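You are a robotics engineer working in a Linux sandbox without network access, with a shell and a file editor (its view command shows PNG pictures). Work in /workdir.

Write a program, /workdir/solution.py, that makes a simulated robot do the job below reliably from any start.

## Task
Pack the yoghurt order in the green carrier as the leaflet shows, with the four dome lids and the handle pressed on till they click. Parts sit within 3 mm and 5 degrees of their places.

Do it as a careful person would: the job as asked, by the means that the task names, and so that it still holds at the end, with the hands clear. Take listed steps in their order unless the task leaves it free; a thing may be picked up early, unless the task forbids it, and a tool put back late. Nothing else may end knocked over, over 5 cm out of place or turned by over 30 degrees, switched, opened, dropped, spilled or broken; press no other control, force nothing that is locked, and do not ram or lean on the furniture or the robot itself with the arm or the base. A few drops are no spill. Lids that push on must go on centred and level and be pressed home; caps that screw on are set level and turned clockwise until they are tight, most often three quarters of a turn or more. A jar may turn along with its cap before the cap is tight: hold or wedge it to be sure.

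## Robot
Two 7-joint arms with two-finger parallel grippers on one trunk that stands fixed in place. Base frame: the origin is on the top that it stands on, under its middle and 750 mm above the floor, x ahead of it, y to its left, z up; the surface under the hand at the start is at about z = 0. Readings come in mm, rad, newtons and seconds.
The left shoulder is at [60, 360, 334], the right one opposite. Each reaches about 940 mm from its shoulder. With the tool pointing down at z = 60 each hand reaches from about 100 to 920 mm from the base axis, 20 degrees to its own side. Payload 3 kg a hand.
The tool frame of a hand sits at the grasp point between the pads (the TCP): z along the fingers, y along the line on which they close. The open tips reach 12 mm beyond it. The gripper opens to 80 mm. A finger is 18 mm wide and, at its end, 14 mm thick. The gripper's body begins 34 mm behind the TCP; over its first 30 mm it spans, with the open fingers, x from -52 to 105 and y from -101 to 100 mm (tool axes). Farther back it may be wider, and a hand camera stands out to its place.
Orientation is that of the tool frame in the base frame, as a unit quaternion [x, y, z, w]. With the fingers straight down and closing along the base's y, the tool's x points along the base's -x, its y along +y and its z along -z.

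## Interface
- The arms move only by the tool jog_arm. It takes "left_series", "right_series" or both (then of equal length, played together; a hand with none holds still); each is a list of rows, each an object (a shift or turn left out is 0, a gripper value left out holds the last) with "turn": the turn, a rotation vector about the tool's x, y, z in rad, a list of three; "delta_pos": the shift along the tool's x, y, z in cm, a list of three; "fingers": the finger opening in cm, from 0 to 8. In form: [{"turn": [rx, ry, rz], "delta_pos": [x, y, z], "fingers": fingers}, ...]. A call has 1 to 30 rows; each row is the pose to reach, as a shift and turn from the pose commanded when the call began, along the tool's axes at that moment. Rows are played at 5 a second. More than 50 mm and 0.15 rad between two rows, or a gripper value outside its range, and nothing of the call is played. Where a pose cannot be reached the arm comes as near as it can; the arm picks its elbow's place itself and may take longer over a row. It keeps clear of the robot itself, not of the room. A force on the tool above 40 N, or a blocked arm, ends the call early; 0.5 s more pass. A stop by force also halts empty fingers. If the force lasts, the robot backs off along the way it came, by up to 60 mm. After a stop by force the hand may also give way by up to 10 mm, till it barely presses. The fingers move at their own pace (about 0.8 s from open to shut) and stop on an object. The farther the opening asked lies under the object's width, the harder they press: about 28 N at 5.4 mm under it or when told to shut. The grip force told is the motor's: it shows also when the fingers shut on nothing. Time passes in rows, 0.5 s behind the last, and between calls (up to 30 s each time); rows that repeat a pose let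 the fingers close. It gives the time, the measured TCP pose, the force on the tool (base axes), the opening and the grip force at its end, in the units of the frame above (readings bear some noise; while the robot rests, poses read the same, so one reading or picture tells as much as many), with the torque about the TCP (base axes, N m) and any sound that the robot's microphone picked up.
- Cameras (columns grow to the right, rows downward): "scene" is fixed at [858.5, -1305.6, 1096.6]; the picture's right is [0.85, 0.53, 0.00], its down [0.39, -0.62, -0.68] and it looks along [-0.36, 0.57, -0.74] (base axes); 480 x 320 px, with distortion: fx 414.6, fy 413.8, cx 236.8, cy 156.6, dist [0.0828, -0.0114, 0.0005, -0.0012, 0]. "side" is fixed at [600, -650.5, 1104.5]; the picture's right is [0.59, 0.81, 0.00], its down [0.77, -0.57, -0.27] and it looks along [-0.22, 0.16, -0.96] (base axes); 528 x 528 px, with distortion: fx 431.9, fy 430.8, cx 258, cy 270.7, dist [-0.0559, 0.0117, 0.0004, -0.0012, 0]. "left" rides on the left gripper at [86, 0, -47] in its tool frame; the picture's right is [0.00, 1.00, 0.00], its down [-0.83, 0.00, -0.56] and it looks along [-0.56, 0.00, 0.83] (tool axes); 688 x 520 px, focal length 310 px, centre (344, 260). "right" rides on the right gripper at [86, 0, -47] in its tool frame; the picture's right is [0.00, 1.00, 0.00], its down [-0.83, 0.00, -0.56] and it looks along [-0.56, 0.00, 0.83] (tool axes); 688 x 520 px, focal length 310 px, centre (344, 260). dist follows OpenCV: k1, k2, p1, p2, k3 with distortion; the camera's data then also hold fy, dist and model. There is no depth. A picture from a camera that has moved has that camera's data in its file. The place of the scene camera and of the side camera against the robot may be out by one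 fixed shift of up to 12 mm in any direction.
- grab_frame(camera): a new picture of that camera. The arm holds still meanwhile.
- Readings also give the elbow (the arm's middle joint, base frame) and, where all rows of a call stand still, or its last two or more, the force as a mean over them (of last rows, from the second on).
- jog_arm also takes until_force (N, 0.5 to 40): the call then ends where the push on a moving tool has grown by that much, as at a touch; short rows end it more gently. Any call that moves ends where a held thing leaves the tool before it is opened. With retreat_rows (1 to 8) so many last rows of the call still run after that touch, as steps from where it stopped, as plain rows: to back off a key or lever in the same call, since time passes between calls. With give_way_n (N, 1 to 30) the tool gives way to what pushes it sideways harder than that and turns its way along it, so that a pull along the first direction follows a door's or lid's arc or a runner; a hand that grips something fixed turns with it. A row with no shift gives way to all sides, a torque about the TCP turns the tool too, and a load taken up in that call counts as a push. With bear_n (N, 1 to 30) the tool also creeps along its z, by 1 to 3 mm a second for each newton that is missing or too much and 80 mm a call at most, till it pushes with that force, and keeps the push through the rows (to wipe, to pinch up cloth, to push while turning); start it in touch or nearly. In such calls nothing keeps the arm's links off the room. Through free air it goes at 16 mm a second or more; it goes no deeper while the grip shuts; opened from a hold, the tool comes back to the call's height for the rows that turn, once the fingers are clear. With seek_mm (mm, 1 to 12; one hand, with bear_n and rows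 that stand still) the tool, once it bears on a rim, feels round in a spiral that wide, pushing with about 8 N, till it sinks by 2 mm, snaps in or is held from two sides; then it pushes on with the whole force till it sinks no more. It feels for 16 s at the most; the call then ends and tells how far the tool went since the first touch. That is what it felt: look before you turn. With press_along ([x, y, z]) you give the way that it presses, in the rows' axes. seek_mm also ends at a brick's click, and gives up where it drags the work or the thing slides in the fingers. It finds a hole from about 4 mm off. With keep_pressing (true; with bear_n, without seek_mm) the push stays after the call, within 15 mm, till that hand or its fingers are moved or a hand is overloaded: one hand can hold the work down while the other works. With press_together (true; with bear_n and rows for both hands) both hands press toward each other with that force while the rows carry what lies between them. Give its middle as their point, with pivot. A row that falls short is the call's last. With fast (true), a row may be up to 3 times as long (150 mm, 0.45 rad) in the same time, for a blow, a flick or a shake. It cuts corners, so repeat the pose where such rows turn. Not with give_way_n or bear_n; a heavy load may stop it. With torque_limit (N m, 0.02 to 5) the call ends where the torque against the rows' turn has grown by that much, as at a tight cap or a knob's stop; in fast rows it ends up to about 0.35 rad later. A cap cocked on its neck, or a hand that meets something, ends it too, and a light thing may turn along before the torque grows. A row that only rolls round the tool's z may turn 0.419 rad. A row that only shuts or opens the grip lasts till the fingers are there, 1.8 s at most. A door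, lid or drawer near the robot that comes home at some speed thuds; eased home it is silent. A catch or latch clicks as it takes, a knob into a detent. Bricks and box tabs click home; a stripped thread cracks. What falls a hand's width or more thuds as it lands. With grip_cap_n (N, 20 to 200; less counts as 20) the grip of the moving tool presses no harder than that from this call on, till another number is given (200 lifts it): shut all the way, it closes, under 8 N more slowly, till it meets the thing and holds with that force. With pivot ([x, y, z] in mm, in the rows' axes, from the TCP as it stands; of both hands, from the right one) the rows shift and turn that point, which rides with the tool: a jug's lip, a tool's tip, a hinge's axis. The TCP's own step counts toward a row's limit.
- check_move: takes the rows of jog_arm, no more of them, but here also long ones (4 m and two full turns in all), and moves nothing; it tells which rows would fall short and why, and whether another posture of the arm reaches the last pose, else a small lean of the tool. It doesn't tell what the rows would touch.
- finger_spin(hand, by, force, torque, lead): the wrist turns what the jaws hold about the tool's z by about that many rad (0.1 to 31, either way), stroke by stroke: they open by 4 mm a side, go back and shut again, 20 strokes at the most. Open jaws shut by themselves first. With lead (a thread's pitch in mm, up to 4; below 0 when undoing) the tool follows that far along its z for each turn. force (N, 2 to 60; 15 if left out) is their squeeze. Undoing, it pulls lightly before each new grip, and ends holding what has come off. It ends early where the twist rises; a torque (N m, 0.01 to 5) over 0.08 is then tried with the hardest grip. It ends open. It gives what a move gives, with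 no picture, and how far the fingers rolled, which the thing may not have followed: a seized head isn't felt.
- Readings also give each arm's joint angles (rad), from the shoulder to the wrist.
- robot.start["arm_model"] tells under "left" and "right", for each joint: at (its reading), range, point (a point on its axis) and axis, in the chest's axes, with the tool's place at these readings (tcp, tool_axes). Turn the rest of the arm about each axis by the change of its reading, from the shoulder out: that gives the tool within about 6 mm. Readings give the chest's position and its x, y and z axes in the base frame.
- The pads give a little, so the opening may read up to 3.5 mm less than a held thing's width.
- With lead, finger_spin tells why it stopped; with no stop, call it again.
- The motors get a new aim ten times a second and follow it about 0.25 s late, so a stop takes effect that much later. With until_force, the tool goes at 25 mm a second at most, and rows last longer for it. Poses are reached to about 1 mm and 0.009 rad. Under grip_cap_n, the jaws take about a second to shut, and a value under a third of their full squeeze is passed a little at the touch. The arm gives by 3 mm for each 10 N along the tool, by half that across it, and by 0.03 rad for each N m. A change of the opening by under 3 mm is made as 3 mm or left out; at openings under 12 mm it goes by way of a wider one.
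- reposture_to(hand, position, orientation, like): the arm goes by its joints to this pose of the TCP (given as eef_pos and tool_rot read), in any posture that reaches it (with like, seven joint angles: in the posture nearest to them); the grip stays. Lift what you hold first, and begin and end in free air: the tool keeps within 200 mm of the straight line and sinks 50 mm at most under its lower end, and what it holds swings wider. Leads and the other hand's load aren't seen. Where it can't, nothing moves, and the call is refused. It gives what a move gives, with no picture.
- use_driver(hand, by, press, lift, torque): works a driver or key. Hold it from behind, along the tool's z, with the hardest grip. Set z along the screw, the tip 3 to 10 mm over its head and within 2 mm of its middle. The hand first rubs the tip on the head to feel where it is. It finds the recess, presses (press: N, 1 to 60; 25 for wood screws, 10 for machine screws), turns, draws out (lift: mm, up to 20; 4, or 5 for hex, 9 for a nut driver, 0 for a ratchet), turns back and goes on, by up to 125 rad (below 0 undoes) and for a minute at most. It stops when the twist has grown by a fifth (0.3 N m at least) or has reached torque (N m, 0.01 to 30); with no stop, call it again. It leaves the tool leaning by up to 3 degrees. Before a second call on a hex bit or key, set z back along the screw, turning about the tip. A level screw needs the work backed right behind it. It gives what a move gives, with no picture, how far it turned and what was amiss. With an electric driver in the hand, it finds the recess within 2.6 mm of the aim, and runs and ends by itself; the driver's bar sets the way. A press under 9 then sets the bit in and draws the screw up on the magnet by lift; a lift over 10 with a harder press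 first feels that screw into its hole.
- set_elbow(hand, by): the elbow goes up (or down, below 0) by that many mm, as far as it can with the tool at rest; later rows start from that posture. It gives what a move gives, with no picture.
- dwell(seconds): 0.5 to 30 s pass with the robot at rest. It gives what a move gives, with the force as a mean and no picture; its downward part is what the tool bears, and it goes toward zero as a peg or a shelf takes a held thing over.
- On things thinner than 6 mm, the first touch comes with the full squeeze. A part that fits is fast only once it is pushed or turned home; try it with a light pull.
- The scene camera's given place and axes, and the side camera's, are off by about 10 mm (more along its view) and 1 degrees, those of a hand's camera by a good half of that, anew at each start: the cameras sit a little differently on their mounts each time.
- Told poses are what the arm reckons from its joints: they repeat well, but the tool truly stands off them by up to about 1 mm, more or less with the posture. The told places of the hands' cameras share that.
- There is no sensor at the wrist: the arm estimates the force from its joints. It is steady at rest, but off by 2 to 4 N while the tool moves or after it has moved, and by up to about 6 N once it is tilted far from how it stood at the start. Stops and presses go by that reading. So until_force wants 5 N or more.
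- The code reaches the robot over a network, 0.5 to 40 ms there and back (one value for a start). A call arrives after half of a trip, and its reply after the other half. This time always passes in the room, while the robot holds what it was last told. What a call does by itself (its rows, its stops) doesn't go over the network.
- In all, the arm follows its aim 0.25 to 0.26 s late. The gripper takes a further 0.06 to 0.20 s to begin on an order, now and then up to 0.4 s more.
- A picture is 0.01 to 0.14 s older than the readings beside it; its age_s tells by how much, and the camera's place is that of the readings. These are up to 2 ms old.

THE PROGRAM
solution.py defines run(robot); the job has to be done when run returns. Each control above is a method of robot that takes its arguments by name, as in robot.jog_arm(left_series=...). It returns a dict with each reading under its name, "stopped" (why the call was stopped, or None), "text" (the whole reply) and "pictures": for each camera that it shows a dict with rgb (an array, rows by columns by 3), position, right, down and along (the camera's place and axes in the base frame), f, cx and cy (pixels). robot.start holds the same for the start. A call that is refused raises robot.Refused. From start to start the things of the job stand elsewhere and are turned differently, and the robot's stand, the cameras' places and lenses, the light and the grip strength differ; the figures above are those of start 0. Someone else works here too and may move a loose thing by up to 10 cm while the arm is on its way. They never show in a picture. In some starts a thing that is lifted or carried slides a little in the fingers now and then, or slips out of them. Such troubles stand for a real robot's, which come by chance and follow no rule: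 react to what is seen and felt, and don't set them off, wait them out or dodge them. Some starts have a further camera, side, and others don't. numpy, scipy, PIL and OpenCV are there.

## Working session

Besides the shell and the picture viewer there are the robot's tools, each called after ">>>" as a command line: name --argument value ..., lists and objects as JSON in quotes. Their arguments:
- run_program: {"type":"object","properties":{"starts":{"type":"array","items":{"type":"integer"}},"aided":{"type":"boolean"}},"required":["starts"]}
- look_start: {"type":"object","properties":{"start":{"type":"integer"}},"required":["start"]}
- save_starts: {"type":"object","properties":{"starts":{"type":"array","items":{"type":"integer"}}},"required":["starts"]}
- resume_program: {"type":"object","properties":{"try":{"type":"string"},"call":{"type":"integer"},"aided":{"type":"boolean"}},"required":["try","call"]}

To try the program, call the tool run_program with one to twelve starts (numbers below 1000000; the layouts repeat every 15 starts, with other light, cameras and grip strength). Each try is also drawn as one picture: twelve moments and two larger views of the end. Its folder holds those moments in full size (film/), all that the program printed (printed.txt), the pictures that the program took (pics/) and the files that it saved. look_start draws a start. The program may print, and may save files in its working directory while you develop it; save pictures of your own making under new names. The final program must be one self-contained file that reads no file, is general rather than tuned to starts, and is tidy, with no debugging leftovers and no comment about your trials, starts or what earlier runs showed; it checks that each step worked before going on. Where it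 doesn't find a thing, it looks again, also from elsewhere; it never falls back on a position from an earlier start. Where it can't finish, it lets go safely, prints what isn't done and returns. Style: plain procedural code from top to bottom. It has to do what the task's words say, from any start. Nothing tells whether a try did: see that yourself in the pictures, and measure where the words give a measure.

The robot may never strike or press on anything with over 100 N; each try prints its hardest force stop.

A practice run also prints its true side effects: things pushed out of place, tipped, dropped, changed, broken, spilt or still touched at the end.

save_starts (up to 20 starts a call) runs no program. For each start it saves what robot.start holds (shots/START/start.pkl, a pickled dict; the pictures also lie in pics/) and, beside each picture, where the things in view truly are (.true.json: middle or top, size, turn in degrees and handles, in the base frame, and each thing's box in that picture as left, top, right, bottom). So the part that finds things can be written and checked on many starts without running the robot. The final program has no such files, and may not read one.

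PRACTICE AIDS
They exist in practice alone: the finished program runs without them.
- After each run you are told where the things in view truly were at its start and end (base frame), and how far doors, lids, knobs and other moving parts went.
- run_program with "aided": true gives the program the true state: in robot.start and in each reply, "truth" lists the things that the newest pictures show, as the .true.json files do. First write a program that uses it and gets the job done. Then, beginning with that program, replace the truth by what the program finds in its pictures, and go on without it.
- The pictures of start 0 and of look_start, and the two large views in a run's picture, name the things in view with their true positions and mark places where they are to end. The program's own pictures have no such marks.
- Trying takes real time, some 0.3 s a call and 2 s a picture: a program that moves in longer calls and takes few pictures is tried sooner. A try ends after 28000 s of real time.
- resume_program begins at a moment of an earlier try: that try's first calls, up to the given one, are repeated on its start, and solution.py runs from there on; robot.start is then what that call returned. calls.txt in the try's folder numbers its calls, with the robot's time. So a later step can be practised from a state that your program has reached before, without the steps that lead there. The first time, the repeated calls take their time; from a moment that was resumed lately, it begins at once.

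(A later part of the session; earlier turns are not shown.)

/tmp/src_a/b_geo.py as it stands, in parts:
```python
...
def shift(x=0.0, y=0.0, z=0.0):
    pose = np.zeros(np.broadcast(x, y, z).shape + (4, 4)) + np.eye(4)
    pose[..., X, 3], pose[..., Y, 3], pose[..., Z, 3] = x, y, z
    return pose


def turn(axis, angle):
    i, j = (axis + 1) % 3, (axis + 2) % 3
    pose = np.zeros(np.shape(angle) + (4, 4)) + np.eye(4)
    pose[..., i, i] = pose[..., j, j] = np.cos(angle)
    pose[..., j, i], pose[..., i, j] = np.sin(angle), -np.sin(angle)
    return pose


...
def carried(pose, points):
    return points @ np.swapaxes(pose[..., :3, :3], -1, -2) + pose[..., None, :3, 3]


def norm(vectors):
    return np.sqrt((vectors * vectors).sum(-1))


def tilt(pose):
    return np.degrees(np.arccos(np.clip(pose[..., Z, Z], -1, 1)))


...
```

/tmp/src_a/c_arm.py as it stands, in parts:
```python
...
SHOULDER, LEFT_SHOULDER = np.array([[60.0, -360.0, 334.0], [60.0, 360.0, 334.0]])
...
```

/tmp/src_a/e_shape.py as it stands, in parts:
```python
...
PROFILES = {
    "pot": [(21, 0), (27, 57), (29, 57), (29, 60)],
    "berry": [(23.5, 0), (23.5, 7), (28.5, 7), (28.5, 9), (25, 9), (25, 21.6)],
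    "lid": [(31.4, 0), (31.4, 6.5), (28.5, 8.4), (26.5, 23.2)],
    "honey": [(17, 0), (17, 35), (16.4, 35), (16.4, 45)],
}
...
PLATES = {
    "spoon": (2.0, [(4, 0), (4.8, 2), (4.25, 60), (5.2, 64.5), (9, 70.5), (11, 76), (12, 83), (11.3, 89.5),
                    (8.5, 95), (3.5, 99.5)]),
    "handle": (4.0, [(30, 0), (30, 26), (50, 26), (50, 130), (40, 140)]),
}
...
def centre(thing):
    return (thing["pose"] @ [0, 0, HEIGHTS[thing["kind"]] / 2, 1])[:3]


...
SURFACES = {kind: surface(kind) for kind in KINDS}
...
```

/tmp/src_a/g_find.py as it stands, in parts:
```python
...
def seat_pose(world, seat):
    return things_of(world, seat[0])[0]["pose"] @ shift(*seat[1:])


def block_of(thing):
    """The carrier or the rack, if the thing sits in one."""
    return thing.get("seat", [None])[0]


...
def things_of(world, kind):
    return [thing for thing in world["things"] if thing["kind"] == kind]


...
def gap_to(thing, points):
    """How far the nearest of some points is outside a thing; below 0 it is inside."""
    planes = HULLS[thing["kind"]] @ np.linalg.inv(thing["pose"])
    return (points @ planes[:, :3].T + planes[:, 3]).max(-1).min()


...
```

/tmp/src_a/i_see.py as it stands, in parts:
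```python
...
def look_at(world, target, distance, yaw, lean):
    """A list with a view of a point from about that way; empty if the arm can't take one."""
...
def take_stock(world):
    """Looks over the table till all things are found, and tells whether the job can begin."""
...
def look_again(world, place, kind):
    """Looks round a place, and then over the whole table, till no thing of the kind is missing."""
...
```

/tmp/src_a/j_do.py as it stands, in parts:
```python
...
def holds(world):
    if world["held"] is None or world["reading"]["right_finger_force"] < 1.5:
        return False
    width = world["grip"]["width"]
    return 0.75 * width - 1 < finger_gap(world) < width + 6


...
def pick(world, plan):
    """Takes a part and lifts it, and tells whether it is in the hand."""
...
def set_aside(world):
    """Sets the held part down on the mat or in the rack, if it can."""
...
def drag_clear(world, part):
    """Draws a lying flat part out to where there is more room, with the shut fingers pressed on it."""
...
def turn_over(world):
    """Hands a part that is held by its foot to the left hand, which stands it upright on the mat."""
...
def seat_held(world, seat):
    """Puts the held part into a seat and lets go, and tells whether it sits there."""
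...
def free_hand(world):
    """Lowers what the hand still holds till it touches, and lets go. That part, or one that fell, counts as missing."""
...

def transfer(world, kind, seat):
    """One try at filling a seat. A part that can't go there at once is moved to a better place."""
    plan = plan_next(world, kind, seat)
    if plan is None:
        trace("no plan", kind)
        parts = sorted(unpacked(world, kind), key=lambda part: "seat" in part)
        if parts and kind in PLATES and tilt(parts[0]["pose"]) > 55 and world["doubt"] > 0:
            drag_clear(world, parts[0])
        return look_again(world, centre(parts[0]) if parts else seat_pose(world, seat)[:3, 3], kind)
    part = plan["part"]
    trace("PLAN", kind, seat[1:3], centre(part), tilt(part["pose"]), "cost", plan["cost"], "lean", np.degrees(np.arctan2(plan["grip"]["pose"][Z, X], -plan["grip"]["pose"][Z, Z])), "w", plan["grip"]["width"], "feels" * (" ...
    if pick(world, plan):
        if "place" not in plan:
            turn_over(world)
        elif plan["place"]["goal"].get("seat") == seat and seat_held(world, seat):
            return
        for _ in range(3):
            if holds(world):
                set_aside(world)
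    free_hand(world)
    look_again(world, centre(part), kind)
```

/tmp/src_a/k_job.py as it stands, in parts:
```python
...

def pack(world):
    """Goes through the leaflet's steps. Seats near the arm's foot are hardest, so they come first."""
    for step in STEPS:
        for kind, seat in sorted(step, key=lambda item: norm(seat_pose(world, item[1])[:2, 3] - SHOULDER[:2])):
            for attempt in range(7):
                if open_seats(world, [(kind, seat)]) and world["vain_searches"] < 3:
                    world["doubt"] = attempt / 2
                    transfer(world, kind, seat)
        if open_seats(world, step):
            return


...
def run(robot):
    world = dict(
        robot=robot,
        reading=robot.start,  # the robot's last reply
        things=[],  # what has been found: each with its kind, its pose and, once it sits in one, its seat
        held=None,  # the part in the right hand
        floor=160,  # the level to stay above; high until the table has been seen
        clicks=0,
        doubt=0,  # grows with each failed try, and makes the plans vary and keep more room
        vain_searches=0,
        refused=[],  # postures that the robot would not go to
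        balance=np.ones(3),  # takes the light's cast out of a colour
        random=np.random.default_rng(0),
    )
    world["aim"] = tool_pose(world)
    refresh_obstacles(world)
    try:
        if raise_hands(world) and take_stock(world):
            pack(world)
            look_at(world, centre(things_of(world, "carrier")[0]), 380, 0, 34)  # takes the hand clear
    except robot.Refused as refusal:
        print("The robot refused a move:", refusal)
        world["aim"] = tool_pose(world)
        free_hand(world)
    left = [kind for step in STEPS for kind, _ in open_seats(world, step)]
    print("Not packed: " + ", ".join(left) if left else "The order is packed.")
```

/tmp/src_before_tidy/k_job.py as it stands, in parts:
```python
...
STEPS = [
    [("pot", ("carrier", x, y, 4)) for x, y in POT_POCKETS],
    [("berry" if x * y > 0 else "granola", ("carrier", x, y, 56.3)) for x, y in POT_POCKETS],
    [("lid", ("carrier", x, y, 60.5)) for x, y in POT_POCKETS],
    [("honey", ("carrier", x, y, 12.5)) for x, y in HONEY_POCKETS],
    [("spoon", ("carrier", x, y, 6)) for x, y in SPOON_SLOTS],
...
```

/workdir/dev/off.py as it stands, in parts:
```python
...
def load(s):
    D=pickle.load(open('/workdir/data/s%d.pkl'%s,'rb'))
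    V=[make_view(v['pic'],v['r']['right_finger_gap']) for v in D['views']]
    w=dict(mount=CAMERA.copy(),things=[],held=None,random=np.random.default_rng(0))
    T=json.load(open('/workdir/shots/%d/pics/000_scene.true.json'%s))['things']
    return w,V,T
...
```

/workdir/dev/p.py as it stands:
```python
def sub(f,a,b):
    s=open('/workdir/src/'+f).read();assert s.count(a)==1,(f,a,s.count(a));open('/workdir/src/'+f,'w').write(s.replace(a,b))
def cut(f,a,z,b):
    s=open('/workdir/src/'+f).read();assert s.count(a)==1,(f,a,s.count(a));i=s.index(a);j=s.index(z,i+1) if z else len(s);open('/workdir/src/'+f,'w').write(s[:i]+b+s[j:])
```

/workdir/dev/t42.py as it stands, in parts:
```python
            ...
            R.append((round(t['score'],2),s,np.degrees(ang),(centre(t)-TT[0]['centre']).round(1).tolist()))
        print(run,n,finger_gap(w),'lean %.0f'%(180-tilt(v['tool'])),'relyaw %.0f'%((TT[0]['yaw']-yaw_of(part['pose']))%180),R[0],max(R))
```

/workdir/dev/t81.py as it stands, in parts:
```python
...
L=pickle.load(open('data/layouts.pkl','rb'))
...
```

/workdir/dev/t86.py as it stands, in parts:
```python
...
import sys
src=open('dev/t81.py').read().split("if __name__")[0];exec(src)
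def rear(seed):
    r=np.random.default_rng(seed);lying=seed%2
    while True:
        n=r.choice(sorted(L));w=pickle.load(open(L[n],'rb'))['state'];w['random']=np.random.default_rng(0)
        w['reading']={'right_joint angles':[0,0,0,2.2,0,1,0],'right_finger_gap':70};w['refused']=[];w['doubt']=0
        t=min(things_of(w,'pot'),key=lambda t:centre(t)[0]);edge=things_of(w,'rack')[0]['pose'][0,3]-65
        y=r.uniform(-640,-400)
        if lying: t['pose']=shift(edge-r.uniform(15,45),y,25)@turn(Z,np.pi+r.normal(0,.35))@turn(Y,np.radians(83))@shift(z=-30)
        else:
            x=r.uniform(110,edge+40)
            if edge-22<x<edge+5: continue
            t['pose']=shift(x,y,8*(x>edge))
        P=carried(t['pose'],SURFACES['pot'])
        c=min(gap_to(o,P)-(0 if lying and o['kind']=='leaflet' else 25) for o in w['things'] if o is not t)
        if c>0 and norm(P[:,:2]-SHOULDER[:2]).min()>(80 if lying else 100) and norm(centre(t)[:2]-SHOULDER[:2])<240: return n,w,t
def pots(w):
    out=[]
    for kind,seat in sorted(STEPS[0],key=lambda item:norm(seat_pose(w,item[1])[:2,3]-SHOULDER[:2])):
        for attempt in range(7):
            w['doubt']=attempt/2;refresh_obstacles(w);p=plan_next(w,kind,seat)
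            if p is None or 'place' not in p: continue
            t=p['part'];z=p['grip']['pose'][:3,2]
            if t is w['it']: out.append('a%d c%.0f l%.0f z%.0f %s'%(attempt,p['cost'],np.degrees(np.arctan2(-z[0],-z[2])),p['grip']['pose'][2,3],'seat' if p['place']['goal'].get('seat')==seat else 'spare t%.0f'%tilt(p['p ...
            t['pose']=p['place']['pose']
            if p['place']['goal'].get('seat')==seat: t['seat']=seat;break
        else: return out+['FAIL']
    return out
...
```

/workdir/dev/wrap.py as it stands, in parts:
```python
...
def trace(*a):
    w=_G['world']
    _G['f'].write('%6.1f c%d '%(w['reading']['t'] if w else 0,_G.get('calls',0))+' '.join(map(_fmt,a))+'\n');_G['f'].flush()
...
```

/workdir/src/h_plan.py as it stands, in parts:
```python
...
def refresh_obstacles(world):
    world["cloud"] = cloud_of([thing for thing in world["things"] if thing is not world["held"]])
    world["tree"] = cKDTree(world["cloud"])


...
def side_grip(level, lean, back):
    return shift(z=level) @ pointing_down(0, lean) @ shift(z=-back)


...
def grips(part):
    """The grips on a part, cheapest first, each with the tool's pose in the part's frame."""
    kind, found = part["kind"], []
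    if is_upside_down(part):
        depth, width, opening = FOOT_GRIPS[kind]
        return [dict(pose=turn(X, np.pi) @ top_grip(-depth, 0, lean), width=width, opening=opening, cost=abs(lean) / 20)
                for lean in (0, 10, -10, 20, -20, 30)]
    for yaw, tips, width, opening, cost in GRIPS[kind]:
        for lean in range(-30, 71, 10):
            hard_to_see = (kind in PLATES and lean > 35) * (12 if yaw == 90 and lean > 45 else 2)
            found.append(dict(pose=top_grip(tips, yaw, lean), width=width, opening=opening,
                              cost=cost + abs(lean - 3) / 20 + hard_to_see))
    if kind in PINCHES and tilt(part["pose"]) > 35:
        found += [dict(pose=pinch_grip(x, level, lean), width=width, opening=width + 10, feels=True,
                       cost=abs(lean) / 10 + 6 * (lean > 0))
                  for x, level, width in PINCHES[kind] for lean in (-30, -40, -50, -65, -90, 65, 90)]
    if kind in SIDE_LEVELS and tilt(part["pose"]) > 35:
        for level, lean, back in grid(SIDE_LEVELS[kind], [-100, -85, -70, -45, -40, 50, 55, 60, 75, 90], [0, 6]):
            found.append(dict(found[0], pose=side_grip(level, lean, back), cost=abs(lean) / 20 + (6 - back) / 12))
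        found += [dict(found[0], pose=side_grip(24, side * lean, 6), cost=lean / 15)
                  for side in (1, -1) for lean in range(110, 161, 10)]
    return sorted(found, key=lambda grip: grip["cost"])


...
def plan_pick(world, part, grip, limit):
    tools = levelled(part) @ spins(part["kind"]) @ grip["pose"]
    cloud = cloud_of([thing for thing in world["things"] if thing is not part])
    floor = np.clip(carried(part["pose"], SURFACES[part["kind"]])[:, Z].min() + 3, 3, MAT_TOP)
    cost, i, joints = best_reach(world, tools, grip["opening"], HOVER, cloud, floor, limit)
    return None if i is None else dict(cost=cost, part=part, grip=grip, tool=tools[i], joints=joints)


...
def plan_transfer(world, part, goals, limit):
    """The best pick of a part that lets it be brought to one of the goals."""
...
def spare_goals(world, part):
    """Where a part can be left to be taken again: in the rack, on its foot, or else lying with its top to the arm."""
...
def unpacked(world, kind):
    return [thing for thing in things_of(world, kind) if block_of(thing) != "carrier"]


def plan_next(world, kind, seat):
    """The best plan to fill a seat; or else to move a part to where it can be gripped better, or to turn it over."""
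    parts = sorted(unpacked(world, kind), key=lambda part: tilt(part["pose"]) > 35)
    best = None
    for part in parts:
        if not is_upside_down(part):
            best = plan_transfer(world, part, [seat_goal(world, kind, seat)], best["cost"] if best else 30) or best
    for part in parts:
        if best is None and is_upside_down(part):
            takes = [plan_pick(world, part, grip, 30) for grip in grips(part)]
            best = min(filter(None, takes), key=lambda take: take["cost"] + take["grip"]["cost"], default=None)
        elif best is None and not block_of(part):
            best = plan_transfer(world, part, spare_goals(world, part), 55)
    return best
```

```bash
cd /workdir; cat > dev/t87.py <<'EOF'
import sys
src=open('dev/t86.py').read().split("if __name__")[0].replace('''src=open('dev/t81.py').read().split("''','')
exec(open('dev/t81.py').read().split("if __"+"name__")[0]);s=open('dev/t86.py').read();exec(s[s.index('def rear'):s.index("def pots")])
for seed in eval(sys.argv[1]):
    n,w,t=rear(seed);c=centre(t);w['doubt']=3;o=[]
    for mode in('empty','none'):
        if mode=='none': w['things']=[a for a in w['things'] if a['kind'] in('rack','leaflet','handle','spoon') or a is t]
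        refresh_obstacles(w);f=[]
        for level,back in((24,6),(44,6)):
            for lean in (60,75,90,105,120,135,150,-60,-75,-90,-105,-120,-135):
                if level==44 and abs(lean)>110: continue
                p=plan_pick(w,t,dict(pose=side_grip(level,lean,back),opening=66),40)
                if p: f.append((round(p['cost']),level,lean))
        o.append('%s %s'%(mode,sorted(f)[:3]))
    print(seed,'L%d'%n,c[:2].round(),'r%.0f'%norm(c[:2]-SHOULDER[:2]),'yaw %.0f'%np.degrees(np.arctan2(-t['pose'][1,2],-t['pose'][0,2])),*o,flush=True)
EOF
export OMP_NUM_THREADS=1; (timeout 570 python3 dev/t87.py '[1,3,5,7,9,13,15,17,23,25]' > /tmp/a.txt 2>&1 &  timeout 570 python3 dev/t87.py '[31,33,35,37,39,41,43,45,53,57,59]' > /tmp/b.txt 2>&1; wait); cat /tmp/a.txt /tmp/b.txt
```

```text
1 L7 [ 187. -412.] r137 yaw -26 empty [(15, 24, -90)] none [(3, 24, 135), (13, 24, -90)]
3 L11 [ 195. -473.] r176 yaw 0 empty [(14, 24, -90)] none [(2, 24, 135), (12, 24, -90)]
5 L13 [ 155. -478.] r151 yaw -14 empty [] none [(5, 24, 135)]
7 L7 [ 177. -449.] r147 yaw 10 empty [] none [(6, 24, 135)]
9 L13 [ 130. -468.] r129 yaw 9 empty [] none []
13 L11 [ 174. -422.] r130 yaw 9 empty [] none [(7, 24, 135)]
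15 L13 [ 147. -444.] r121 yaw -19 empty [] none []
17 L9 [ 160. -463.] r144 yaw -1 empty [] none [(6, 24, 135)]
23 L10 [ 124. -483.] r139 yaw 18 empty [] none []
25 L11 [ 193. -420.] r146 yaw -5 empty [(16, 24, -90)] none [(3, 24, 135), (14, 24, -90)]
31 L13 [ 156. -477.] r152 yaw 16 empty [] none []
33 L13 [ 130. -504.] r160 yaw 1 empty [] none [(7, 24, 135)]
35 L1 [ 153. -530.] r194 yaw 15 empty [(9, 24, 135), (20, 24, -75)] none [(5, 24, 135), (20, 24, -75)]
37 L2 [ 150. -481.] r151 yaw 13 empty [] none []
39 L7 [ 167. -501.] r177 yaw 9 empty [(19, 24, 105)] none [(3, 24, 135), (17, 24, -105), (18, 24, 105)]
41 L9 [ 156. -456.] r136 yaw 10 empty [] none [(8, 24, 135)]
43 L9 [ 153. -499.] r168 yaw 0 empty [] none [(5, 24, 135)]
45 L13 [ 134. -513.] r170 yaw 17 empty [] none []
53 L11 [ 194. -467.] r172 yaw -19 empty [(11, 24, -90), (15, 24, -75), (16, 44, -90)] none [(3, 24, 135), (7, 24, 120), (11, 24, -90)]
57 L6 [ 180. -410.] r130 yaw -4 empty [] none []
59 L11 [ 201. -442.] r163 yaw -0 empty [(13, 24, -90)] none [(1, 24, 135), (15, 24, -90), (18, 44, -105)]
```

```bash
cd /workdir; cat > /tmp/e.py <<'EOF'
exec(open('/workdir/dev/p.py').read())
sub('h_plan.py','''        found += [dict(found[0], pose=side_grip(24, side * lean, 6), cost=lean / 15)
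                  for side in (1, -1) for lean in range(110, 161, 10)]
''','''        found += [dict(found[0], pose=side_grip(24, lean, 6), opening=found[0]["width"] + 12, cost=6)
                  for lean in (-105, -90, -75, 105, 120, 135)]
''')
sub('h_plan.py','''def plan_next(world, kind, seat):''','''def hemmed_in(world):
    """The loose round parts that will be hard to take once the carrier has filled up to their step."""
    later = dict(world, things=[thing for thing in world["things"] if thing["kind"] not in PROFILES], doubt=0)
    parts = []
    for step in STEPS:
        later["things"] += [dict(kind=kind, pose=seat_pose(world, seat)) for kind, seat in step]
        refresh_obstacles(later)
        parts += [part for part in world["things"] if part["kind"] in PROFILES and part["kind"] in dict(step)
                  and not any(plan_pick(later, part, grip, 12) for grip in grips(part))]
    return parts


def plan_next(world, kind, seat):''')
cut('j_do.py','def transfer(world, kind, seat):',None,'''def carry_out(world, plan, seat=None):
    """Takes a part and puts it into the seat, if the plan leads there; or else turns it over or sets it aside."""
    part = plan["part"]
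    trace("PLAN", part["kind"], seat and seat[1:3], centre(part), tilt(part["pose"]), "cost", plan["cost"], "lean", np.degrees(np.arctan2(plan["grip"]["pose"][Z, X], -plan["grip"]["pose"][Z, Z])), "w", plan["grip"]["width"], "feels" * ("feels" in plan["grip"]), "drop", plan.get("place", {}).get("drop"), bool(seat) and "place" in plan and plan["place"]["goal"].get("seat") == seat)
    if pick(world, plan):
        if "place" not in plan:
            turn_over(world)
        elif block_of(plan["place"]["goal"]) == "carrier" and seat_held(world, seat):
            return
        for _ in range(3):
            if holds(world):
                set_aside(world)
    free_hand(world)
    look_again(world, centre(part), part["kind"])


def transfer(world, kind, seat):
    """One try at filling a seat. Without a plan for that, the hand makes room or looks again."""
    plan = plan_next(world, kind, seat)
    if plan:
        carry_out(world, plan, seat)
        return
    trace("no plan", kind)
    parts = sorted(unpacked(world, kind), key=lambda part: "seat" in part)
    if parts and kind in PLATES and tilt(parts[0]["pose"]) > 55 and world["doubt"] > 0:
        drag_clear(world, parts[0])
    look_again(world, centre(parts[0]) if parts else seat_pose(world, seat)[:3, 3], kind)
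''')
sub('k_job.py','''def pack(world):''','''def move_out_hemmed_parts(world):
    """Moves parts out of tight places while the empty carrier still leaves room for the hand."""
    for doubt in (0, 1.5, 3, 3):
        world["doubt"] = doubt
        plans = (plan_transfer(world, part, spare_goals(world, part), 55) for part in hemmed_in(world))
        plan = next(filter(None, plans), None)
        if plan:
            carry_out(world, plan)


def pack(world):''')
sub('k_job.py','''            pack(world)
''','''            move_out_hemmed_parts(world)
            pack(world)
''')
sub('k_job.py','range(7)','range(9)')
sub('k_job.py','# grows with each failed try, and makes the plans vary and keep more room','# grows with each failed try; plans then vary, and may come nearer to the robot itself')
EOF
python3 /tmp/e.py; python3 - <<'EOF'
s=open('/workdir/dev/t86.py').read()
s=s.replace('''def pots(w):
    out=[]
''','''def pots(w):
    out=[]
    def co(w,p):
        z=p['grip']['pose'][:3,2];out.append('OUT%s d%.1f c%.0f l%.0f t%.0f'%(''if p['part'] is w['it'] else p['part']['kind'],w['doubt'],p['cost'],np.degrees(np.arctan2(-z[0],-z[2])),tilt(p['place']['pose'])))
        p['part']['pose']=p['place']['pose'];refresh_obstacles(w)
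    globals()['carry_out']=co;refresh_obstacles(w);move_out_hemmed_parts(w)
''').replace('range(7)','range(9)')
open('/workdir/dev/t86.py','w').write(s)
EOF
cat > dev/t88.py <<'EOF'
exec(open('dev/t81.py').read().split("if __"+"name__")[0])
for n in sorted(L):
    w=pickle.load(open(L[n],'rb'))['state'];w.update(random=np.random.default_rng(0),reading={'right_joint angles':[0,0,0,2.2,0,1,0],'right_finger_gap':70});refresh_obstacles(w);t0=time.time()
    h=hemmed_in(w);print(n,[(t['kind'],centre(t).round(),len(spare_goals(w,t))) for t in h],'%.1fs'%(time.time()-t0))
EOF
export OMP_NUM_THREADS=1; python3 dev/t88.py; (timeout 520 python3 dev/t86.py 'range(1,30,2)' > /tmp/a.txt 2>&1 &  timeout 520 python3 dev/t86.py 'range(31,60,2)' > /tmp/b.txt 2>&1; wait); cat /tmp/a.txt /tmp/b.txt
```

```text
0 [] 2.2s
1 [] 2.1s
2 [] 2.1s
3 [] 2.0s
4 [] 2.0s
5 [] 2.0s
6 [] 1.9s
7 [] 2.0s
8 [] 2.1s
9 [] 1.9s
10 [] 2.0s
11 [] 2.5s
12 [] 2.0s
13 [] 2.0s
14 [] 2.1s
1 L7 lie [ 187. -412.] r137 ['OUT d3.0 c38 l-90 t84', 'a0 c6 l60 z49 seat'] 19s
3 L11 lie [ 195. -473.] r176 ['OUT d1.5 c43 l-100 t84', 'a0 c5 l55 z47 seat'] 18s
5 L13 lie [ 155. -478.] r151 ['FAIL'] 31s
7 L7 lie [ 177. -449.] r147 ['FAIL'] 23s
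9 L13 lie [ 130. -468.] r129 ['FAIL'] 30s
11 L1 lie [ 161. -517.] r187 ['OUT d3.0 c35 l-90 t84', 'a0 c5 l60 z47 seat'] 19s
13 L11 lie [ 174. -422.] r130 ['FAIL'] 23s
15 L13 lie [ 147. -444.] r121 ['FAIL'] 30s
17 L9 lie [ 160. -463.] r144 ['FAIL'] 29s
19 L6 lie [ 177. -565.] r236 ['a0 c25 l135 z20 spare t84', 'a1 c6 l60 z47 seat'] 12s
21 L11 lie [ 175. -489.] r172 ['a0 c31 l120 z21 spare t84', 'a1 c10 l60 z47 seat'] 18s
23 L10 lie [ 124. -483.] r139 ['FAIL'] 24s
25 L11 lie [ 193. -420.] r146 ['OUT d1.5 c44 l-100 t84', 'a0 c5 l55 z47 seat'] 17s
27 L13 lie [ 129. -570.] r221 ['a0 c27 l120 z21 spare t84', 'a1 c5 l60 z47 seat'] 25s
29 L5 lie [ 181. -492.] r179 ['OUT d0.0 c34 l-85 t84', 'a0 c5 l50 z48 seat'] 16s
31 L13 lie [ 156. -477.] r152 ['FAIL'] 30s
33 L13 lie [ 130. -504.] r160 ['FAIL'] 31s
35 L1 lie [ 153. -530.] r194 ['OUT d1.5 c29 l135 t84', 'a0 c9 l60 z47 seat'] 18s
37 L2 lie [ 150. -481.] r151 ['FAIL'] 27s
39 L7 lie [ 167. -501.] r177 ['OUT d3.0 c41 l105 t84', 'a0 c4 l50 z48 seat'] 19s
41 L9 lie [ 156. -456.] r136 ['FAIL'] 29s
43 L9 lie [ 153. -499.] r168 ['FAIL'] 29s
45 L13 lie [ 134. -513.] r170 ['FAIL'] 30s
47 L1 lie [ 167. -459.] r146 ['OUT d1.5 c35 l-90 t84', 'a0 c5 l60 z47 seat'] 17s
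49 L5 lie [ 210. -483.] r194 ['a0 c33 l-75 z26 spare t84', 'a1 c7 l60 z47 seat'] 17s
51 L5 lie [ 196. -539.] r224 ['a0 c32 l90 z30 spare t84', 'a1 c8 l60 z47 seat'] 18s
53 L11 lie [ 194. -467.] r172 ['OUT d0.0 c33 l-90 t84', 'a0 c5 l55 z47 seat'] 17s
55 L12 lie [ 187. -522.] r206 ['OUT d3.0 c38 l105 t84', 'a0 c5 l60 z47 seat'] 16s
57 L6 lie [ 180. -410.] r130 ['FAIL'] 18s
59 L11 lie [ 201. -442.] r163 ['OUT d1.5 c38 l-90 t84', 'a0 c5 l55 z47 seat'] 17s
```

```bash
cd /workdir; cat > /tmp/e.py <<'EOF'
exec(open('/workdir/dev/p.py').read())
cut('k_job.py','    for doubt in (0, 1.5, 3, 3):','\n\ndef pack(world)','''    for part in hemmed_in(world):
        for doubt in (0, 1.5, 3):
            world["doubt"] = doubt
            plan = plan_transfer(world, part, spare_goals(world, part), 55)
            if plan and carry_out(world, plan):
                break
''')
EOF
cat > /tmp/e.py <<'EOF'
exec(open('/workdir/dev/p.py').read())
cut('k_job.py','    for doubt in (0, 1.5, 3, 3):','\n\ndef pack(world)','''    for doubt in (0, 1.5, 3, 3):
        parts = hemmed_in(world)
        if not parts:
            break
        world["doubt"] = doubt
        plans = [plan_transfer(world, part, spare_goals(world, part), 55) for part in parts]
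        if any(plans):
            carry_out(world, min(filter(None, plans), key=lambda plan: plan["cost"]))
''')
EOF
python3 /tmp/e.py; cat > dev/x7.py <<'EOF'
# practice harness: lay a pot near the arm's foot, then begin afresh; stops after the pots
_move_out=move_out_hemmed_parts;_spare=spare_goals
def move_out_hemmed_parts(world):
    global spare_goals
    r=np.random.default_rng(int(abs(world['mount'][0,3])*1e4))
    near=lambda p:min(things_of(world,'pot'),key=lambda t:norm(centre(t)[:2]-p[:2]))
    part=min([t for t in things_of(world,'pot') if tilt(t['pose'])<30],key=lambda t:centre(t)[0])
    spare_goals=lambda w,p:[g for g in _spare(w,p) if g['cost']>0]
    plan=plan_transfer(world,part,spare_goals(world,part),70)
    if plan is None: print('cannot lay');return
    at=plan['place']['pose'][:3,3];carry_out(world,plan);part=near(at)
    edge=things_of(world,'rack')[0]['pose'][0,3]-65;plan=None;world['doubt']=1.5
    for y in range(-440,-640,-20):
        pose=shift(edge-42,y,25)@turn(Z,np.pi+r.normal(0,.2))@turn(Y,np.radians(83))@shift(z=-30)
        P=carried(pose,SURFACES['pot'])
        if min(gap_to(o,P) for o in world['things'] if o is not part)<6 or norm(P[:,:2]-SHOULDER[:2]).min()<85: continue
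        goals=[dict(poses=pose@turn(Z,[0,np.pi,.26,-.26,np.pi+.26,np.pi-.26]),cost=0)]
        plan=plan_transfer(world,part,goals,55)
        if plan: break
    if plan is None: print('no place');return
    spare_goals=lambda w,p:goals
    trace('ARRANGE',pose[:3,3]);carry_out(world,plan);spare_goals=_spare
    print('laid at',centre(near(pose[:3,3])),tilt(near(pose[:3,3])['pose']))
    look_at(world,(400,-400,20),375,0,30)
    world.update(things=[],floor=160,doubt=0,refused=[]);refresh_obstacles(world);trace('AFRESH')
    take_stock(world);print('hemmed',[(t['kind'],centre(t)) for t in hemmed_in(world)])
    _move_out(world)
_pack=pack
def pack(world):
    global STEPS
    keep=STEPS;STEPS=STEPS[:1];_pack(world)
EOF
sh dev/build.sh dev/x7.py
```

```text
(no output)
```

>>> run_program --starts '[221,226,215,216,222,217,223,224]' --aided true

```text
start 221: the program ran to its end; ended at 487 s after 275 calls; force stops 0; side effects: none; picture: runs/033_start221/film.png
truly, at the start (base frame, mm): pot carrier middle [362.0, -483.0, 25.0], turned 90.0 degrees; yoghurt pot middle [219.0, -460.0, 38.0], turned 24.0 degrees; granola tub middle [413.0, -283.0, 19.0], turned 90.0 degrees; birch spoon middle [314.0, -267.0, 62.0], turned 90.0 degrees; yoghurt pot middle [248.0, -743.0, 38.0], turned -138.0 degrees; berry tub middle [516.0, -351.0, 19.0], turned -35.0 degrees; birch spoon middle [314.0, -217.0, 62.0], turned 90.0 degrees; yoghurt pot middle [363.0, -668.0, 38.0], turned -170.0 degrees; granola tub middle [425.0, -185.0, 19.0], turned 43.0 degrees; birch spoon middle [314.0, -167.0, 62.0], turned 90.0 degrees; yoghurt pot middle [570.0, -723.0, 35.0], turned -27.0 degrees; berry tub middle [506.0, -192.0, 19.0], turned 90.0 degrees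; birch spoon middle [315.0, -117.0, 62.0], turned 90.0 degrees; honey portion middle [388.0, -89.0, 31.0], turned -143.0 degrees; honey portion middle [534.0, -127.0, 31.0], turned 68.0 degrees; dome lid middle [546.0, -521.0, 20.0], turned -9.0 degrees
truly, at the end (base frame, mm): pot carrier middle [364.0, -484.0, 25.0], turned 90.0 degrees; yoghurt pot middle [409.0, -530.0, 42.0], turned 96.0 degrees; granola tub middle [413.0, -283.0, 19.0], turned 90.0 degrees; birch spoon middle [314.0, -267.0, 62.0], turned 90.0 degrees; yoghurt pot middle [319.0, -530.0, 42.0], turned -129.0 degrees; berry tub middle [516.0, -351.0, 19.0], turned -35.0 degrees; birch spoon middle [314.0, -217.0, 62.0], turned 90.0 degrees; yoghurt pot middle [410.0, -440.0, 42.0], turned -134.0 degrees; granola tub middle [425.0, -185.0, 19.0], turned 43.0 degrees; birch spoon middle [314.0, -167.0, 62.0], turned 90.0 degrees; yoghurt pot middle [320.0, -440.0, 42.0], turned -73.0 degrees; berry tub middle [506.0, -192.0, 19.0], turned 90.0 degrees; birch spoon middle [315.0, -117.0, 62.0], turned 90.0 degrees; honey portion middle [388.0, -89.0, 31.0], turned -143.0 degrees; honey portion middle [534.0, -127.0, 31.0], turned 68.0 degrees; dome lid middle [546.0, -521.0, 20.0], turned -9.0 degrees
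laid at [ 179.8 -624.6   26.8] 84.21056602364287
hemmed []
The order is packed.
t 487 real 568 views 105 elbow -16

start 226: the program ran to its end; ended at 532 s after 303 calls; force stops 0; side effects: none; picture: runs/033_start226/film.png
truly, at the start (base frame, mm): pot carrier middle [361.0, -510.0, 25.0], turned 94.0 degrees; yoghurt pot middle [132.0, -495.0, 30.0], turned -123.0 degrees; granola tub middle [537.0, -374.0, 19.0], turned -107.0 degrees; birch spoon middle [296.0, -299.0, 62.0], turned 94.0 degrees; yoghurt pot middle [243.0, -794.0, 38.0], turned 176.0 degrees; berry tub middle [378.0, -301.0, 19.0], turned -59.0 degrees; birch spoon middle [292.0, -249.0, 62.0], turned 94.0 degrees; yoghurt pot middle [380.0, -709.0, 38.0], turned 94.0 degrees; granola tub middle [373.0, -57.0, 16.0], turned -172.0 degrees; birch spoon middle [289.0, -199.0, 62.0], turned 94.0 degrees; yoghurt pot middle [386.0, -804.0, 38.0], turned 94.0 degrees; berry tub middle [367.0, -134.0, 19.0], turned -80.0 degrees; birch spoon middle [285.0, -149.0, 62.0], turned 94.0 degrees; honey portion middle [403.0, -213.0, 31.0], turned 135.0 degrees; honey portion middle [499.0, -96.0, 31.0], turned 88.0 degrees; dome lid middle [566.0, -503.0, 18.0], turned 105.0 degrees
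truly, at the end (base frame, mm): pot carrier middle [370.0, -515.0, 25.0], turned 91.0 degrees; yoghurt pot middle [416.0, -560.0, 42.0], turned -57.0 degrees; granola tub middle [537.0, -374.0, 19.0], turned -107.0 degrees; birch spoon middle [296.0, -299.0, 62.0], turned 94.0 degrees; yoghurt pot middle [413.0, -470.0, 42.0], turned -148.0 degrees; berry tub middle [378.0, -301.0, 19.0], turned -59.0 degrees; birch spoon middle [292.0, -249.0, 62.0], turned 94.0 degrees; yoghurt pot middle [325.0, -562.0, 42.0], turned 102.0 degrees; granola tub middle [373.0, -57.0, 16.0], turned -172.0 degrees; birch spoon middle [289.0, -199.0, 62.0], turned 94.0 degrees; yoghurt pot middle [324.0, -472.0, 42.0], turned 85.0 degrees; berry tub middle [367.0, -134.0, 19.0], turned -80.0 degrees; birch spoon middle [285.0, -149.0, 62.0], turned 94.0 degrees; honey portion middle [403.0, -213.0, 31.0], turned 135.0 degrees; honey portion middle [499.0, -96.0, 31.0], turned 88.0 degrees; dome lid middle [566.0, -503.0, 18.0], turned 105.0 degrees
laid at [ 380.7 -707.7   39.9] 0.34194723280255057
hemmed []
The order is packed.
t 532 real 638 views 104 elbow -26

start 215: the program ran to its end; ended at 504 s after 285 calls; force stops 0; side effects: none; picture: runs/033_start215/film.png
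truly, at the start (base frame, mm): pot carrier middle [370.0, -500.0, 25.0], turned 90.0 degrees; yoghurt pot middle [233.0, -564.0, 38.0], turned -69.0 degrees; granola tub middle [420.0, -300.0, 19.0], turned 90.0 degrees; birch spoon middle [320.0, -285.0, 62.0], turned 90.0 degrees; yoghurt pot middle [288.0, -821.0, 38.0], turned 101.0 degrees; berry tub middle [494.0, -245.0, 19.0], turned 170.0 degrees; birch spoon middle [320.0, -235.0, 62.0], turned 90.0 degrees; yoghurt pot middle [534.0, -500.0, 38.0], turned 71.0 degrees; granola tub middle [508.0, -56.0, 17.0], turned 148.0 degrees; birch spoon middle [320.0, -185.0, 62.0], turned 90.0 degrees; yoghurt pot middle [376.0, -779.0, 38.0], turned 85.0 degrees; berry tub middle [520.0, -402.0, 19.0], turned -43.0 degrees; birch spoon middle [320.0, -135.0, 62.0], turned 90.0 degrees; honey portion middle [390.0, -69.0, 31.0], turned -67.0 degrees; honey portion middle [501.0, -143.0, 31.0], turned 178.0 degrees; dome lid middle [515.0, -657.0, 20.0], turned -62.0 degrees
truly, at the end (base frame, mm): pot carrier middle [371.0, -500.0, 25.0], turned 90.0 degrees; yoghurt pot middle [415.0, -545.0, 42.0], turned 73.0 degrees; granola tub middle [420.0, -300.0, 19.0], turned 90.0 degrees; birch spoon middle [320.0, -285.0, 62.0], turned 90.0 degrees; yoghurt pot middle [416.0, -455.0, 42.0], turned 152.0 degrees; berry tub middle [494.0, -245.0, 19.0], turned 170.0 degrees; birch spoon middle [320.0, -235.0, 62.0], turned 90.0 degrees; yoghurt pot middle [326.0, -455.0, 42.0], turned 64.0 degrees; granola tub middle [508.0, -55.0, 17.0], turned 148.0 degrees; birch spoon middle [320.0, -185.0, 62.0], turned 90.0 degrees; yoghurt pot middle [326.0, -545.0, 42.0], turned 93.0 degrees; berry tub middle [520.0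, -402.0, 19.0], turned -43.0 degrees; birch spoon middle [320.0, -135.0, 62.0], turned 90.0 degrees; honey portion middle [390.0, -69.0, 31.0], turned -67.0 degrees; honey portion middle [501.0, -143.0, 31.0], turned 178.0 degrees; dome lid middle [515.0, -657.0, 20.0], turned -62.0 degrees
laid at [ 534.1 -500.7   38.8] 0.2611247669819109
hemmed []
The order is packed.
t 504 real 584 views 99 elbow -29

start 216: the program ran to its end; ended at 499 s after 284 calls; force stops 0; side effects: none; picture: runs/033_start216/film.png
truly, at the start (base frame, mm): pot carrier middle [447.0, -455.0, 25.0], turned -4.0 degrees; yoghurt pot middle [273.0, -812.0, 38.0], turned -109.0 degrees; granola tub middle [564.0, -216.0, 16.0], turned -106.0 degrees; birch spoon middle [308.0, -288.0, 62.0], turned 91.0 degrees; yoghurt pot middle [255.0, -529.0, 38.0], turned -88.0 degrees; berry tub middle [564.0, -308.0, 16.0], turned 120.0 degrees; birch spoon middle [307.0, -238.0, 62.0], turned 91.0 degrees; yoghurt pot middle [373.0, -610.0, 38.0], turned -135.0 degrees; granola tub middle [385.0, -210.0, 19.0], turned -126.0 degrees; birch spoon middle [307.0, -188.0, 62.0], turned 91.0 degrees; yoghurt pot middle [377.0, -714.0, 38.0], turned -48.0 degrees; berry tub middle [552.0, -53.0, 16.0], turned -72.0 degrees; birch spoon middle [307.0, -138.0, 62.0], turned 91.0 degrees; honey portion middle [374.0, -78.0, 31.0], turned -172.0 degrees; honey portion middle [467.0, -143.0, 31.0], turned 94.0 degrees; dome lid middle [487.0, -638.0, 20.0], turned 99.0 degrees
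truly, at the end (base frame, mm): pot carrier middle [447.0, -455.0, 25.0], turned -4.0 degrees; yoghurt pot middle [496.0, -412.0, 42.0], turned -75.0 degrees; granola tub middle [564.0, -216.0, 16.0], turned -106.0 degrees; birch spoon middle [308.0, -288.0, 62.0], turned 91.0 degrees; yoghurt pot middle [489.0, -503.0, 42.0], turned -41.0 degrees; berry tub middle [564.0, -308.0, 16.0], turned 120.0 degrees; birch spoon middle [307.0, -238.0, 62.0], turned 91.0 degrees; yoghurt pot middle [400.0, -496.0, 42.0], turned -89.0 degrees; granola tub middle [385.0, -210.0, 19.0], turned -126.0 degrees; birch spoon middle [307.0, -188.0, 62.0], turned 91.0 degrees; yoghurt pot middle [406.0, -407.0, 42.0], turned -83.0 degrees; berry tub middle [552.0, -53.0, 16.0], turned -72.0 degrees; birch spoon middle [307.0, -138.0, 62.0], turned 91.0 degrees; honey portion middle [374.0, -78.0, 31.0], turned -172.0 degrees; honey portion middle [467.0, -143.0, 31.0], turned 94.0 degrees; dome lid middle [487.0, -638.0, 20.0], turned 99.0 degrees
laid at [ 170.2 -519.6   28.1] 82.39642227579193
hemmed []
The order is packed.
t 499 real 587 views 113 elbow -109

start 222: the program ran to its end; ended at 228 s after 131 calls; force stops 0; side effects: none; picture: runs/033_start222/film.png
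truly, at the start (base frame, mm): pot carrier middle [370.0, -509.0, 25.0], turned 90.0 degrees; yoghurt pot middle [123.0, -515.0, 30.0], turned 93.0 degrees; granola tub middle [550.0, -509.0, 19.0], turned -92.0 degrees; birch spoon middle [319.0, -294.0, 62.0], turned 90.0 degrees; yoghurt pot middle [247.0, -689.0, 38.0], turned 107.0 degrees; berry tub middle [539.0, -326.0, 19.0], turned 138.0 degrees; birch spoon middle [319.0, -244.0, 62.0], turned 90.0 degrees; yoghurt pot middle [414.0, -696.0, 38.0], turned 105.0 degrees; granola tub middle [433.0, -294.0, 19.0], turned 62.0 degrees; birch spoon middle [319.0, -194.0, 62.0], turned 90.0 degrees; yoghurt pot middle [416.0, -799.0, 38.0], turned -36.0 degrees; berry tub middle [563.0, -210.0, 19.0], turned 123.0 degrees; birch spoon middle [319.0, -144.0, 62.0], turned 90.0 degrees; honey portion middle [541.0, -34.0, 17.0], turned 0.0 degrees; honey portion middle [390.0, -109.0, 31.0], turned -25.0 degrees; dome lid middle [513.0, -650.0, 20.0], turned -139.0 degrees
truly, at the end (base frame, mm): pot carrier middle [371.0, -509.0, 25.0], turned 90.0 degrees; yoghurt pot middle [416.0, -553.0, 42.0], turned 76.0 degrees; granola tub middle [550.0, -509.0, 19.0], turned -92.0 degrees; birch spoon middle [319.0, -294.0, 62.0], turned 90.0 degrees; yoghurt pot middle [327.0, -555.0, 42.0], turned 114.0 degrees; berry tub middle [539.0, -326.0, 19.0], turned 138.0 degrees; birch spoon middle [319.0, -244.0, 62.0], turned 90.0 degrees; yoghurt pot middle [416.0, -465.0, 42.0], turned 138.0 degrees; granola tub middle [433.0, -294.0, 19.0], turned 62.0 degrees; birch spoon middle [319.0, -194.0, 62.0], turned 90.0 degrees; yoghurt pot middle [326.0, -465.0, 42.0], turned -87.0 degrees; berry tub middle [563.0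, -210.0, 19.0], turned 123.0 degrees; birch spoon middle [319.0, -144.0, 62.0], turned 90.0 degrees; honey portion middle [541.0, -34.0, 17.0], turned 0.0 degrees; honey portion middle [390.0, -109.0, 31.0], turned -25.0 degrees; dome lid middle [513.0, -650.0, 20.0], turned -139.0 degrees
cannot lay
The order is packed.
t 228 real 306 views 49 elbow -60

start 217: the program ran to its end; ended at 416 s after 221 calls; force stops 0; side effects: none; picture: runs/033_start217/film.png
truly, at the start (base frame, mm): pot carrier middle [360.0, -453.0, 25.0], turned 92.0 degrees; yoghurt pot middle [231.0, -620.0, 38.0], turned -75.0 degrees; granola tub middle [421.0, -36.0, 19.0], turned 67.0 degrees; birch spoon middle [303.0, -240.0, 62.0], turned 92.0 degrees; yoghurt pot middle [317.0, -795.0, 38.0], turned -98.0 degrees; berry tub middle [524.0, -281.0, 19.0], turned -55.0 degrees; birch spoon middle [302.0, -190.0, 62.0], turned 92.0 degrees; yoghurt pot middle [359.0, -684.0, 38.0], turned -5.0 degrees; granola tub middle [454.0, -129.0, 19.0], turned 89.0 degrees; birch spoon middle [300.0, -140.0, 62.0], turned 92.0 degrees; yoghurt pot middle [509.0, -527.0, 38.0], turned -12.0 degrees; berry tub middle [498.0, -413.0, 19.0], turned -103.0 degrees; birch spoon middle [299.0, -90.0, 62.0], turned 92.0 degrees; honey portion middle [585.0, -122.0, 17.0], turned 93.0 degrees; honey portion middle [512.0, -41.0, 31.0], turned -162.0 degrees; dome lid middle [527.0, -634.0, 20.0], turned -167.0 degrees
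truly, at the end (base frame, mm): pot carrier middle [359.0, -453.0, 25.0], turned 92.0 degrees; yoghurt pot middle [406.0, -496.0, 42.0], turned -24.0 degrees; granola tub middle [421.0, -36.0, 19.0], turned 67.0 degrees; birch spoon middle [296.0, -242.0, 62.0], turned 90.0 degrees; yoghurt pot middle [315.0, -499.0, 42.0], turned 94.0 degrees; berry tub middle [524.0, -281.0, 19.0], turned -55.0 degrees; birch spoon middle [296.0, -192.0, 62.0], turned 90.0 degrees; yoghurt pot middle [404.0, -406.0, 42.0], turned 23.0 degrees; granola tub middle [454.0, -129.0, 19.0], turned 89.0 degrees; birch spoon middle [295.0, -142.0, 62.0], turned 90.0 degrees; yoghurt pot middle [314.0, -409.0, 42.0], turned -8.0 degrees; berry tub middle [498.0, -413.0, 19.0], turned -103.0 degrees; birch spoon middle [295.0, -92.0, 62.0], turned 90.0 degrees; honey portion middle [585.0, -122.0, 17.0], turned 93.0 degrees; honey portion middle [512.0, -41.0, 31.0], turned -162.0 degrees; dome lid middle [527.0, -634.0, 20.0], turned -167.0 degrees
laid at [ 357.6 -681.8   36.6] 0.13476405959701646
hemmed []
The order is packed.
t 416 real 553 views 83 elbow -13

start 223: the program ran to its end; ended at 515 s after 272 calls; force stops 0; side effects: none; picture: runs/033_start223/film.png
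truly, at the start (base frame, mm): pot carrier middle [318.0, -455.0, 25.0], turned 90.0 degrees; yoghurt pot middle [193.0, -735.0, 38.0], turned 68.0 degrees; granola tub middle [367.0, -255.0, 19.0], turned 90.0 degrees; birch spoon middle [267.0, -241.0, 62.0], turned 90.0 degrees; yoghurt pot middle [277.0, -852.0, 38.0], turned -96.0 degrees; berry tub middle [505.0, -326.0, 19.0], turned -86.0 degrees; birch spoon middle [267.0, -191.0, 62.0], turned 90.0 degrees; yoghurt pot middle [323.0, -655.0, 38.0], turned 90.0 degrees; granola tub middle [392.0, -6.0, 16.0], turned 41.0 degrees; birch spoon middle [267.0, -141.0, 62.0], turned 90.0 degrees; yoghurt pot middle [342.0, -744.0, 38.0], turned -150.0 degrees; berry tub middle [495.0, -46.0, 19.0], turned -51.0 degrees; birch spoon middle [267.0, -91.0, 62.0], turned 90.0 degrees; honey portion middle [461.0, -242.0, 31.0], turned 18.0 degrees; honey portion middle [312.0, 17.0, 17.0], turned -177.0 degrees; dome lid middle [469.0, -464.0, 20.0], turned -121.0 degrees
truly, at the end (base frame, mm): pot carrier middle [278.0, -486.0, 25.0], turned 90.0 degrees; yoghurt pot middle [322.0, -531.0, 42.0], turned 127.0 degrees; granola tub middle [367.0, -255.0, 19.0], turned 90.0 degrees; birch spoon middle [267.0, -241.0, 62.0], turned 90.0 degrees; yoghurt pot middle [234.0, -441.0, 42.0], turned -50.0 degrees; berry tub middle [505.0, -326.0, 19.0], turned -86.0 degrees; birch spoon middle [267.0, -191.0, 62.0], turned 90.0 degrees; yoghurt pot middle [324.0, -441.0, 42.0], turned 140.0 degrees; granola tub middle [392.0, -6.0, 16.0], turned 41.0 degrees; birch spoon middle [267.0, -141.0, 62.0], turned 90.0 degrees; yoghurt pot middle [233.0, -531.0, 42.0], turned -139.0 degrees; berry tub middle [495.0,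 -46.0, 19.0], turned -51.0 degrees; birch spoon middle [267.0, -91.0, 62.0], turned 90.0 degrees; honey portion middle [461.0, -242.0, 31.0], turned 18.0 degrees; honey portion middle [312.0, 17.0, 17.0], turned -177.0 degrees; dome lid middle [469.0, -464.0, 20.0], turned -121.0 degrees
laid at [ 131.8 -532.8   27.4] 82.29861249222009
hemmed [('pot', array([ 131.5, -530.9,   25.9]))]
The order is packed.
t 515 real 617 views 97 elbow -26

start 224: the program ran to its end; ended at 195 s after 113 calls; force stops 0; side effects: none; picture: runs/033_start224/film.png
truly, at the start (base frame, mm): pot carrier middle [402.0, -442.0, 25.0], turned -70.0 degrees; yoghurt pot middle [181.0, -566.0, 38.0], turned 62.0 degrees; granola tub middle [337.0, -242.0, 19.0], turned 92.0 degrees; birch spoon middle [237.0, -229.0, 62.0], turned 92.0 degrees; yoghurt pot middle [242.0, -751.0, 38.0], turned 11.0 degrees; berry tub middle [455.0, -246.0, 19.0], turned -4.0 degrees; birch spoon middle [236.0, -179.0, 62.0], turned 92.0 degrees; yoghurt pot middle [303.0, -643.0, 38.0], turned 92.0 degrees; granola tub middle [335.0, -150.0, 19.0], turned 92.0 degrees; birch spoon middle [234.0, -129.0, 62.0], turned 92.0 degrees; yoghurt pot middle [355.0, -739.0, 38.0], turned 177.0 degrees; berry tub middle [464.0, -152.0, 19.0], turned 33.0 degrees; birch spoon middle [233.0, -79.0, 62.0], turned 92.0 degrees; honey portion middle [373.0, -11.0, 31.0], turned 175.0 degrees; honey portion middle [354.0, -78.0, 31.0], turned -26.0 degrees; dome lid middle [433.0, -639.0, 20.0], turned 92.0 degrees
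truly, at the end (base frame, mm): pot carrier middle [403.0, -443.0, 25.0], turned -70.0 degrees; yoghurt pot middle [461.0, -469.0, 42.0], turned 106.0 degrees; granola tub middle [337.0, -242.0, 19.0], turned 92.0 degrees; birch spoon middle [237.0, -229.0, 62.0], turned 92.0 degrees; yoghurt pot middle [430.0, -385.0, 42.0], turned 70.0 degrees; berry tub middle [455.0, -246.0, 19.0], turned -4.0 degrees; birch spoon middle [236.0, -179.0, 62.0], turned 92.0 degrees; yoghurt pot middle [377.0, -501.0, 42.0], turned 118.0 degrees; granola tub middle [335.0, -150.0, 19.0], turned 92.0 degrees; birch spoon middle [234.0, -129.0, 62.0], turned 92.0 degrees; yoghurt pot middle [345.0, -416.0, 42.0], turned -148.0 degrees; berry tub middle [464.0, -152.0, 19.0], turned 33.0 degrees; birch spoon middle [233.0, -79.0, 62.0], turned 92.0 degrees; honey portion middle [373.0, -11.0, 31.0], turned 175.0 degrees; honey portion middle [354.0, -78.0, 31.0], turned -26.0 degrees; dome lid middle [433.0, -639.0, 20.0], turned 92.0 degrees
cannot lay
The order is packed.
t 195 real 283 views 42 elbow -91
```

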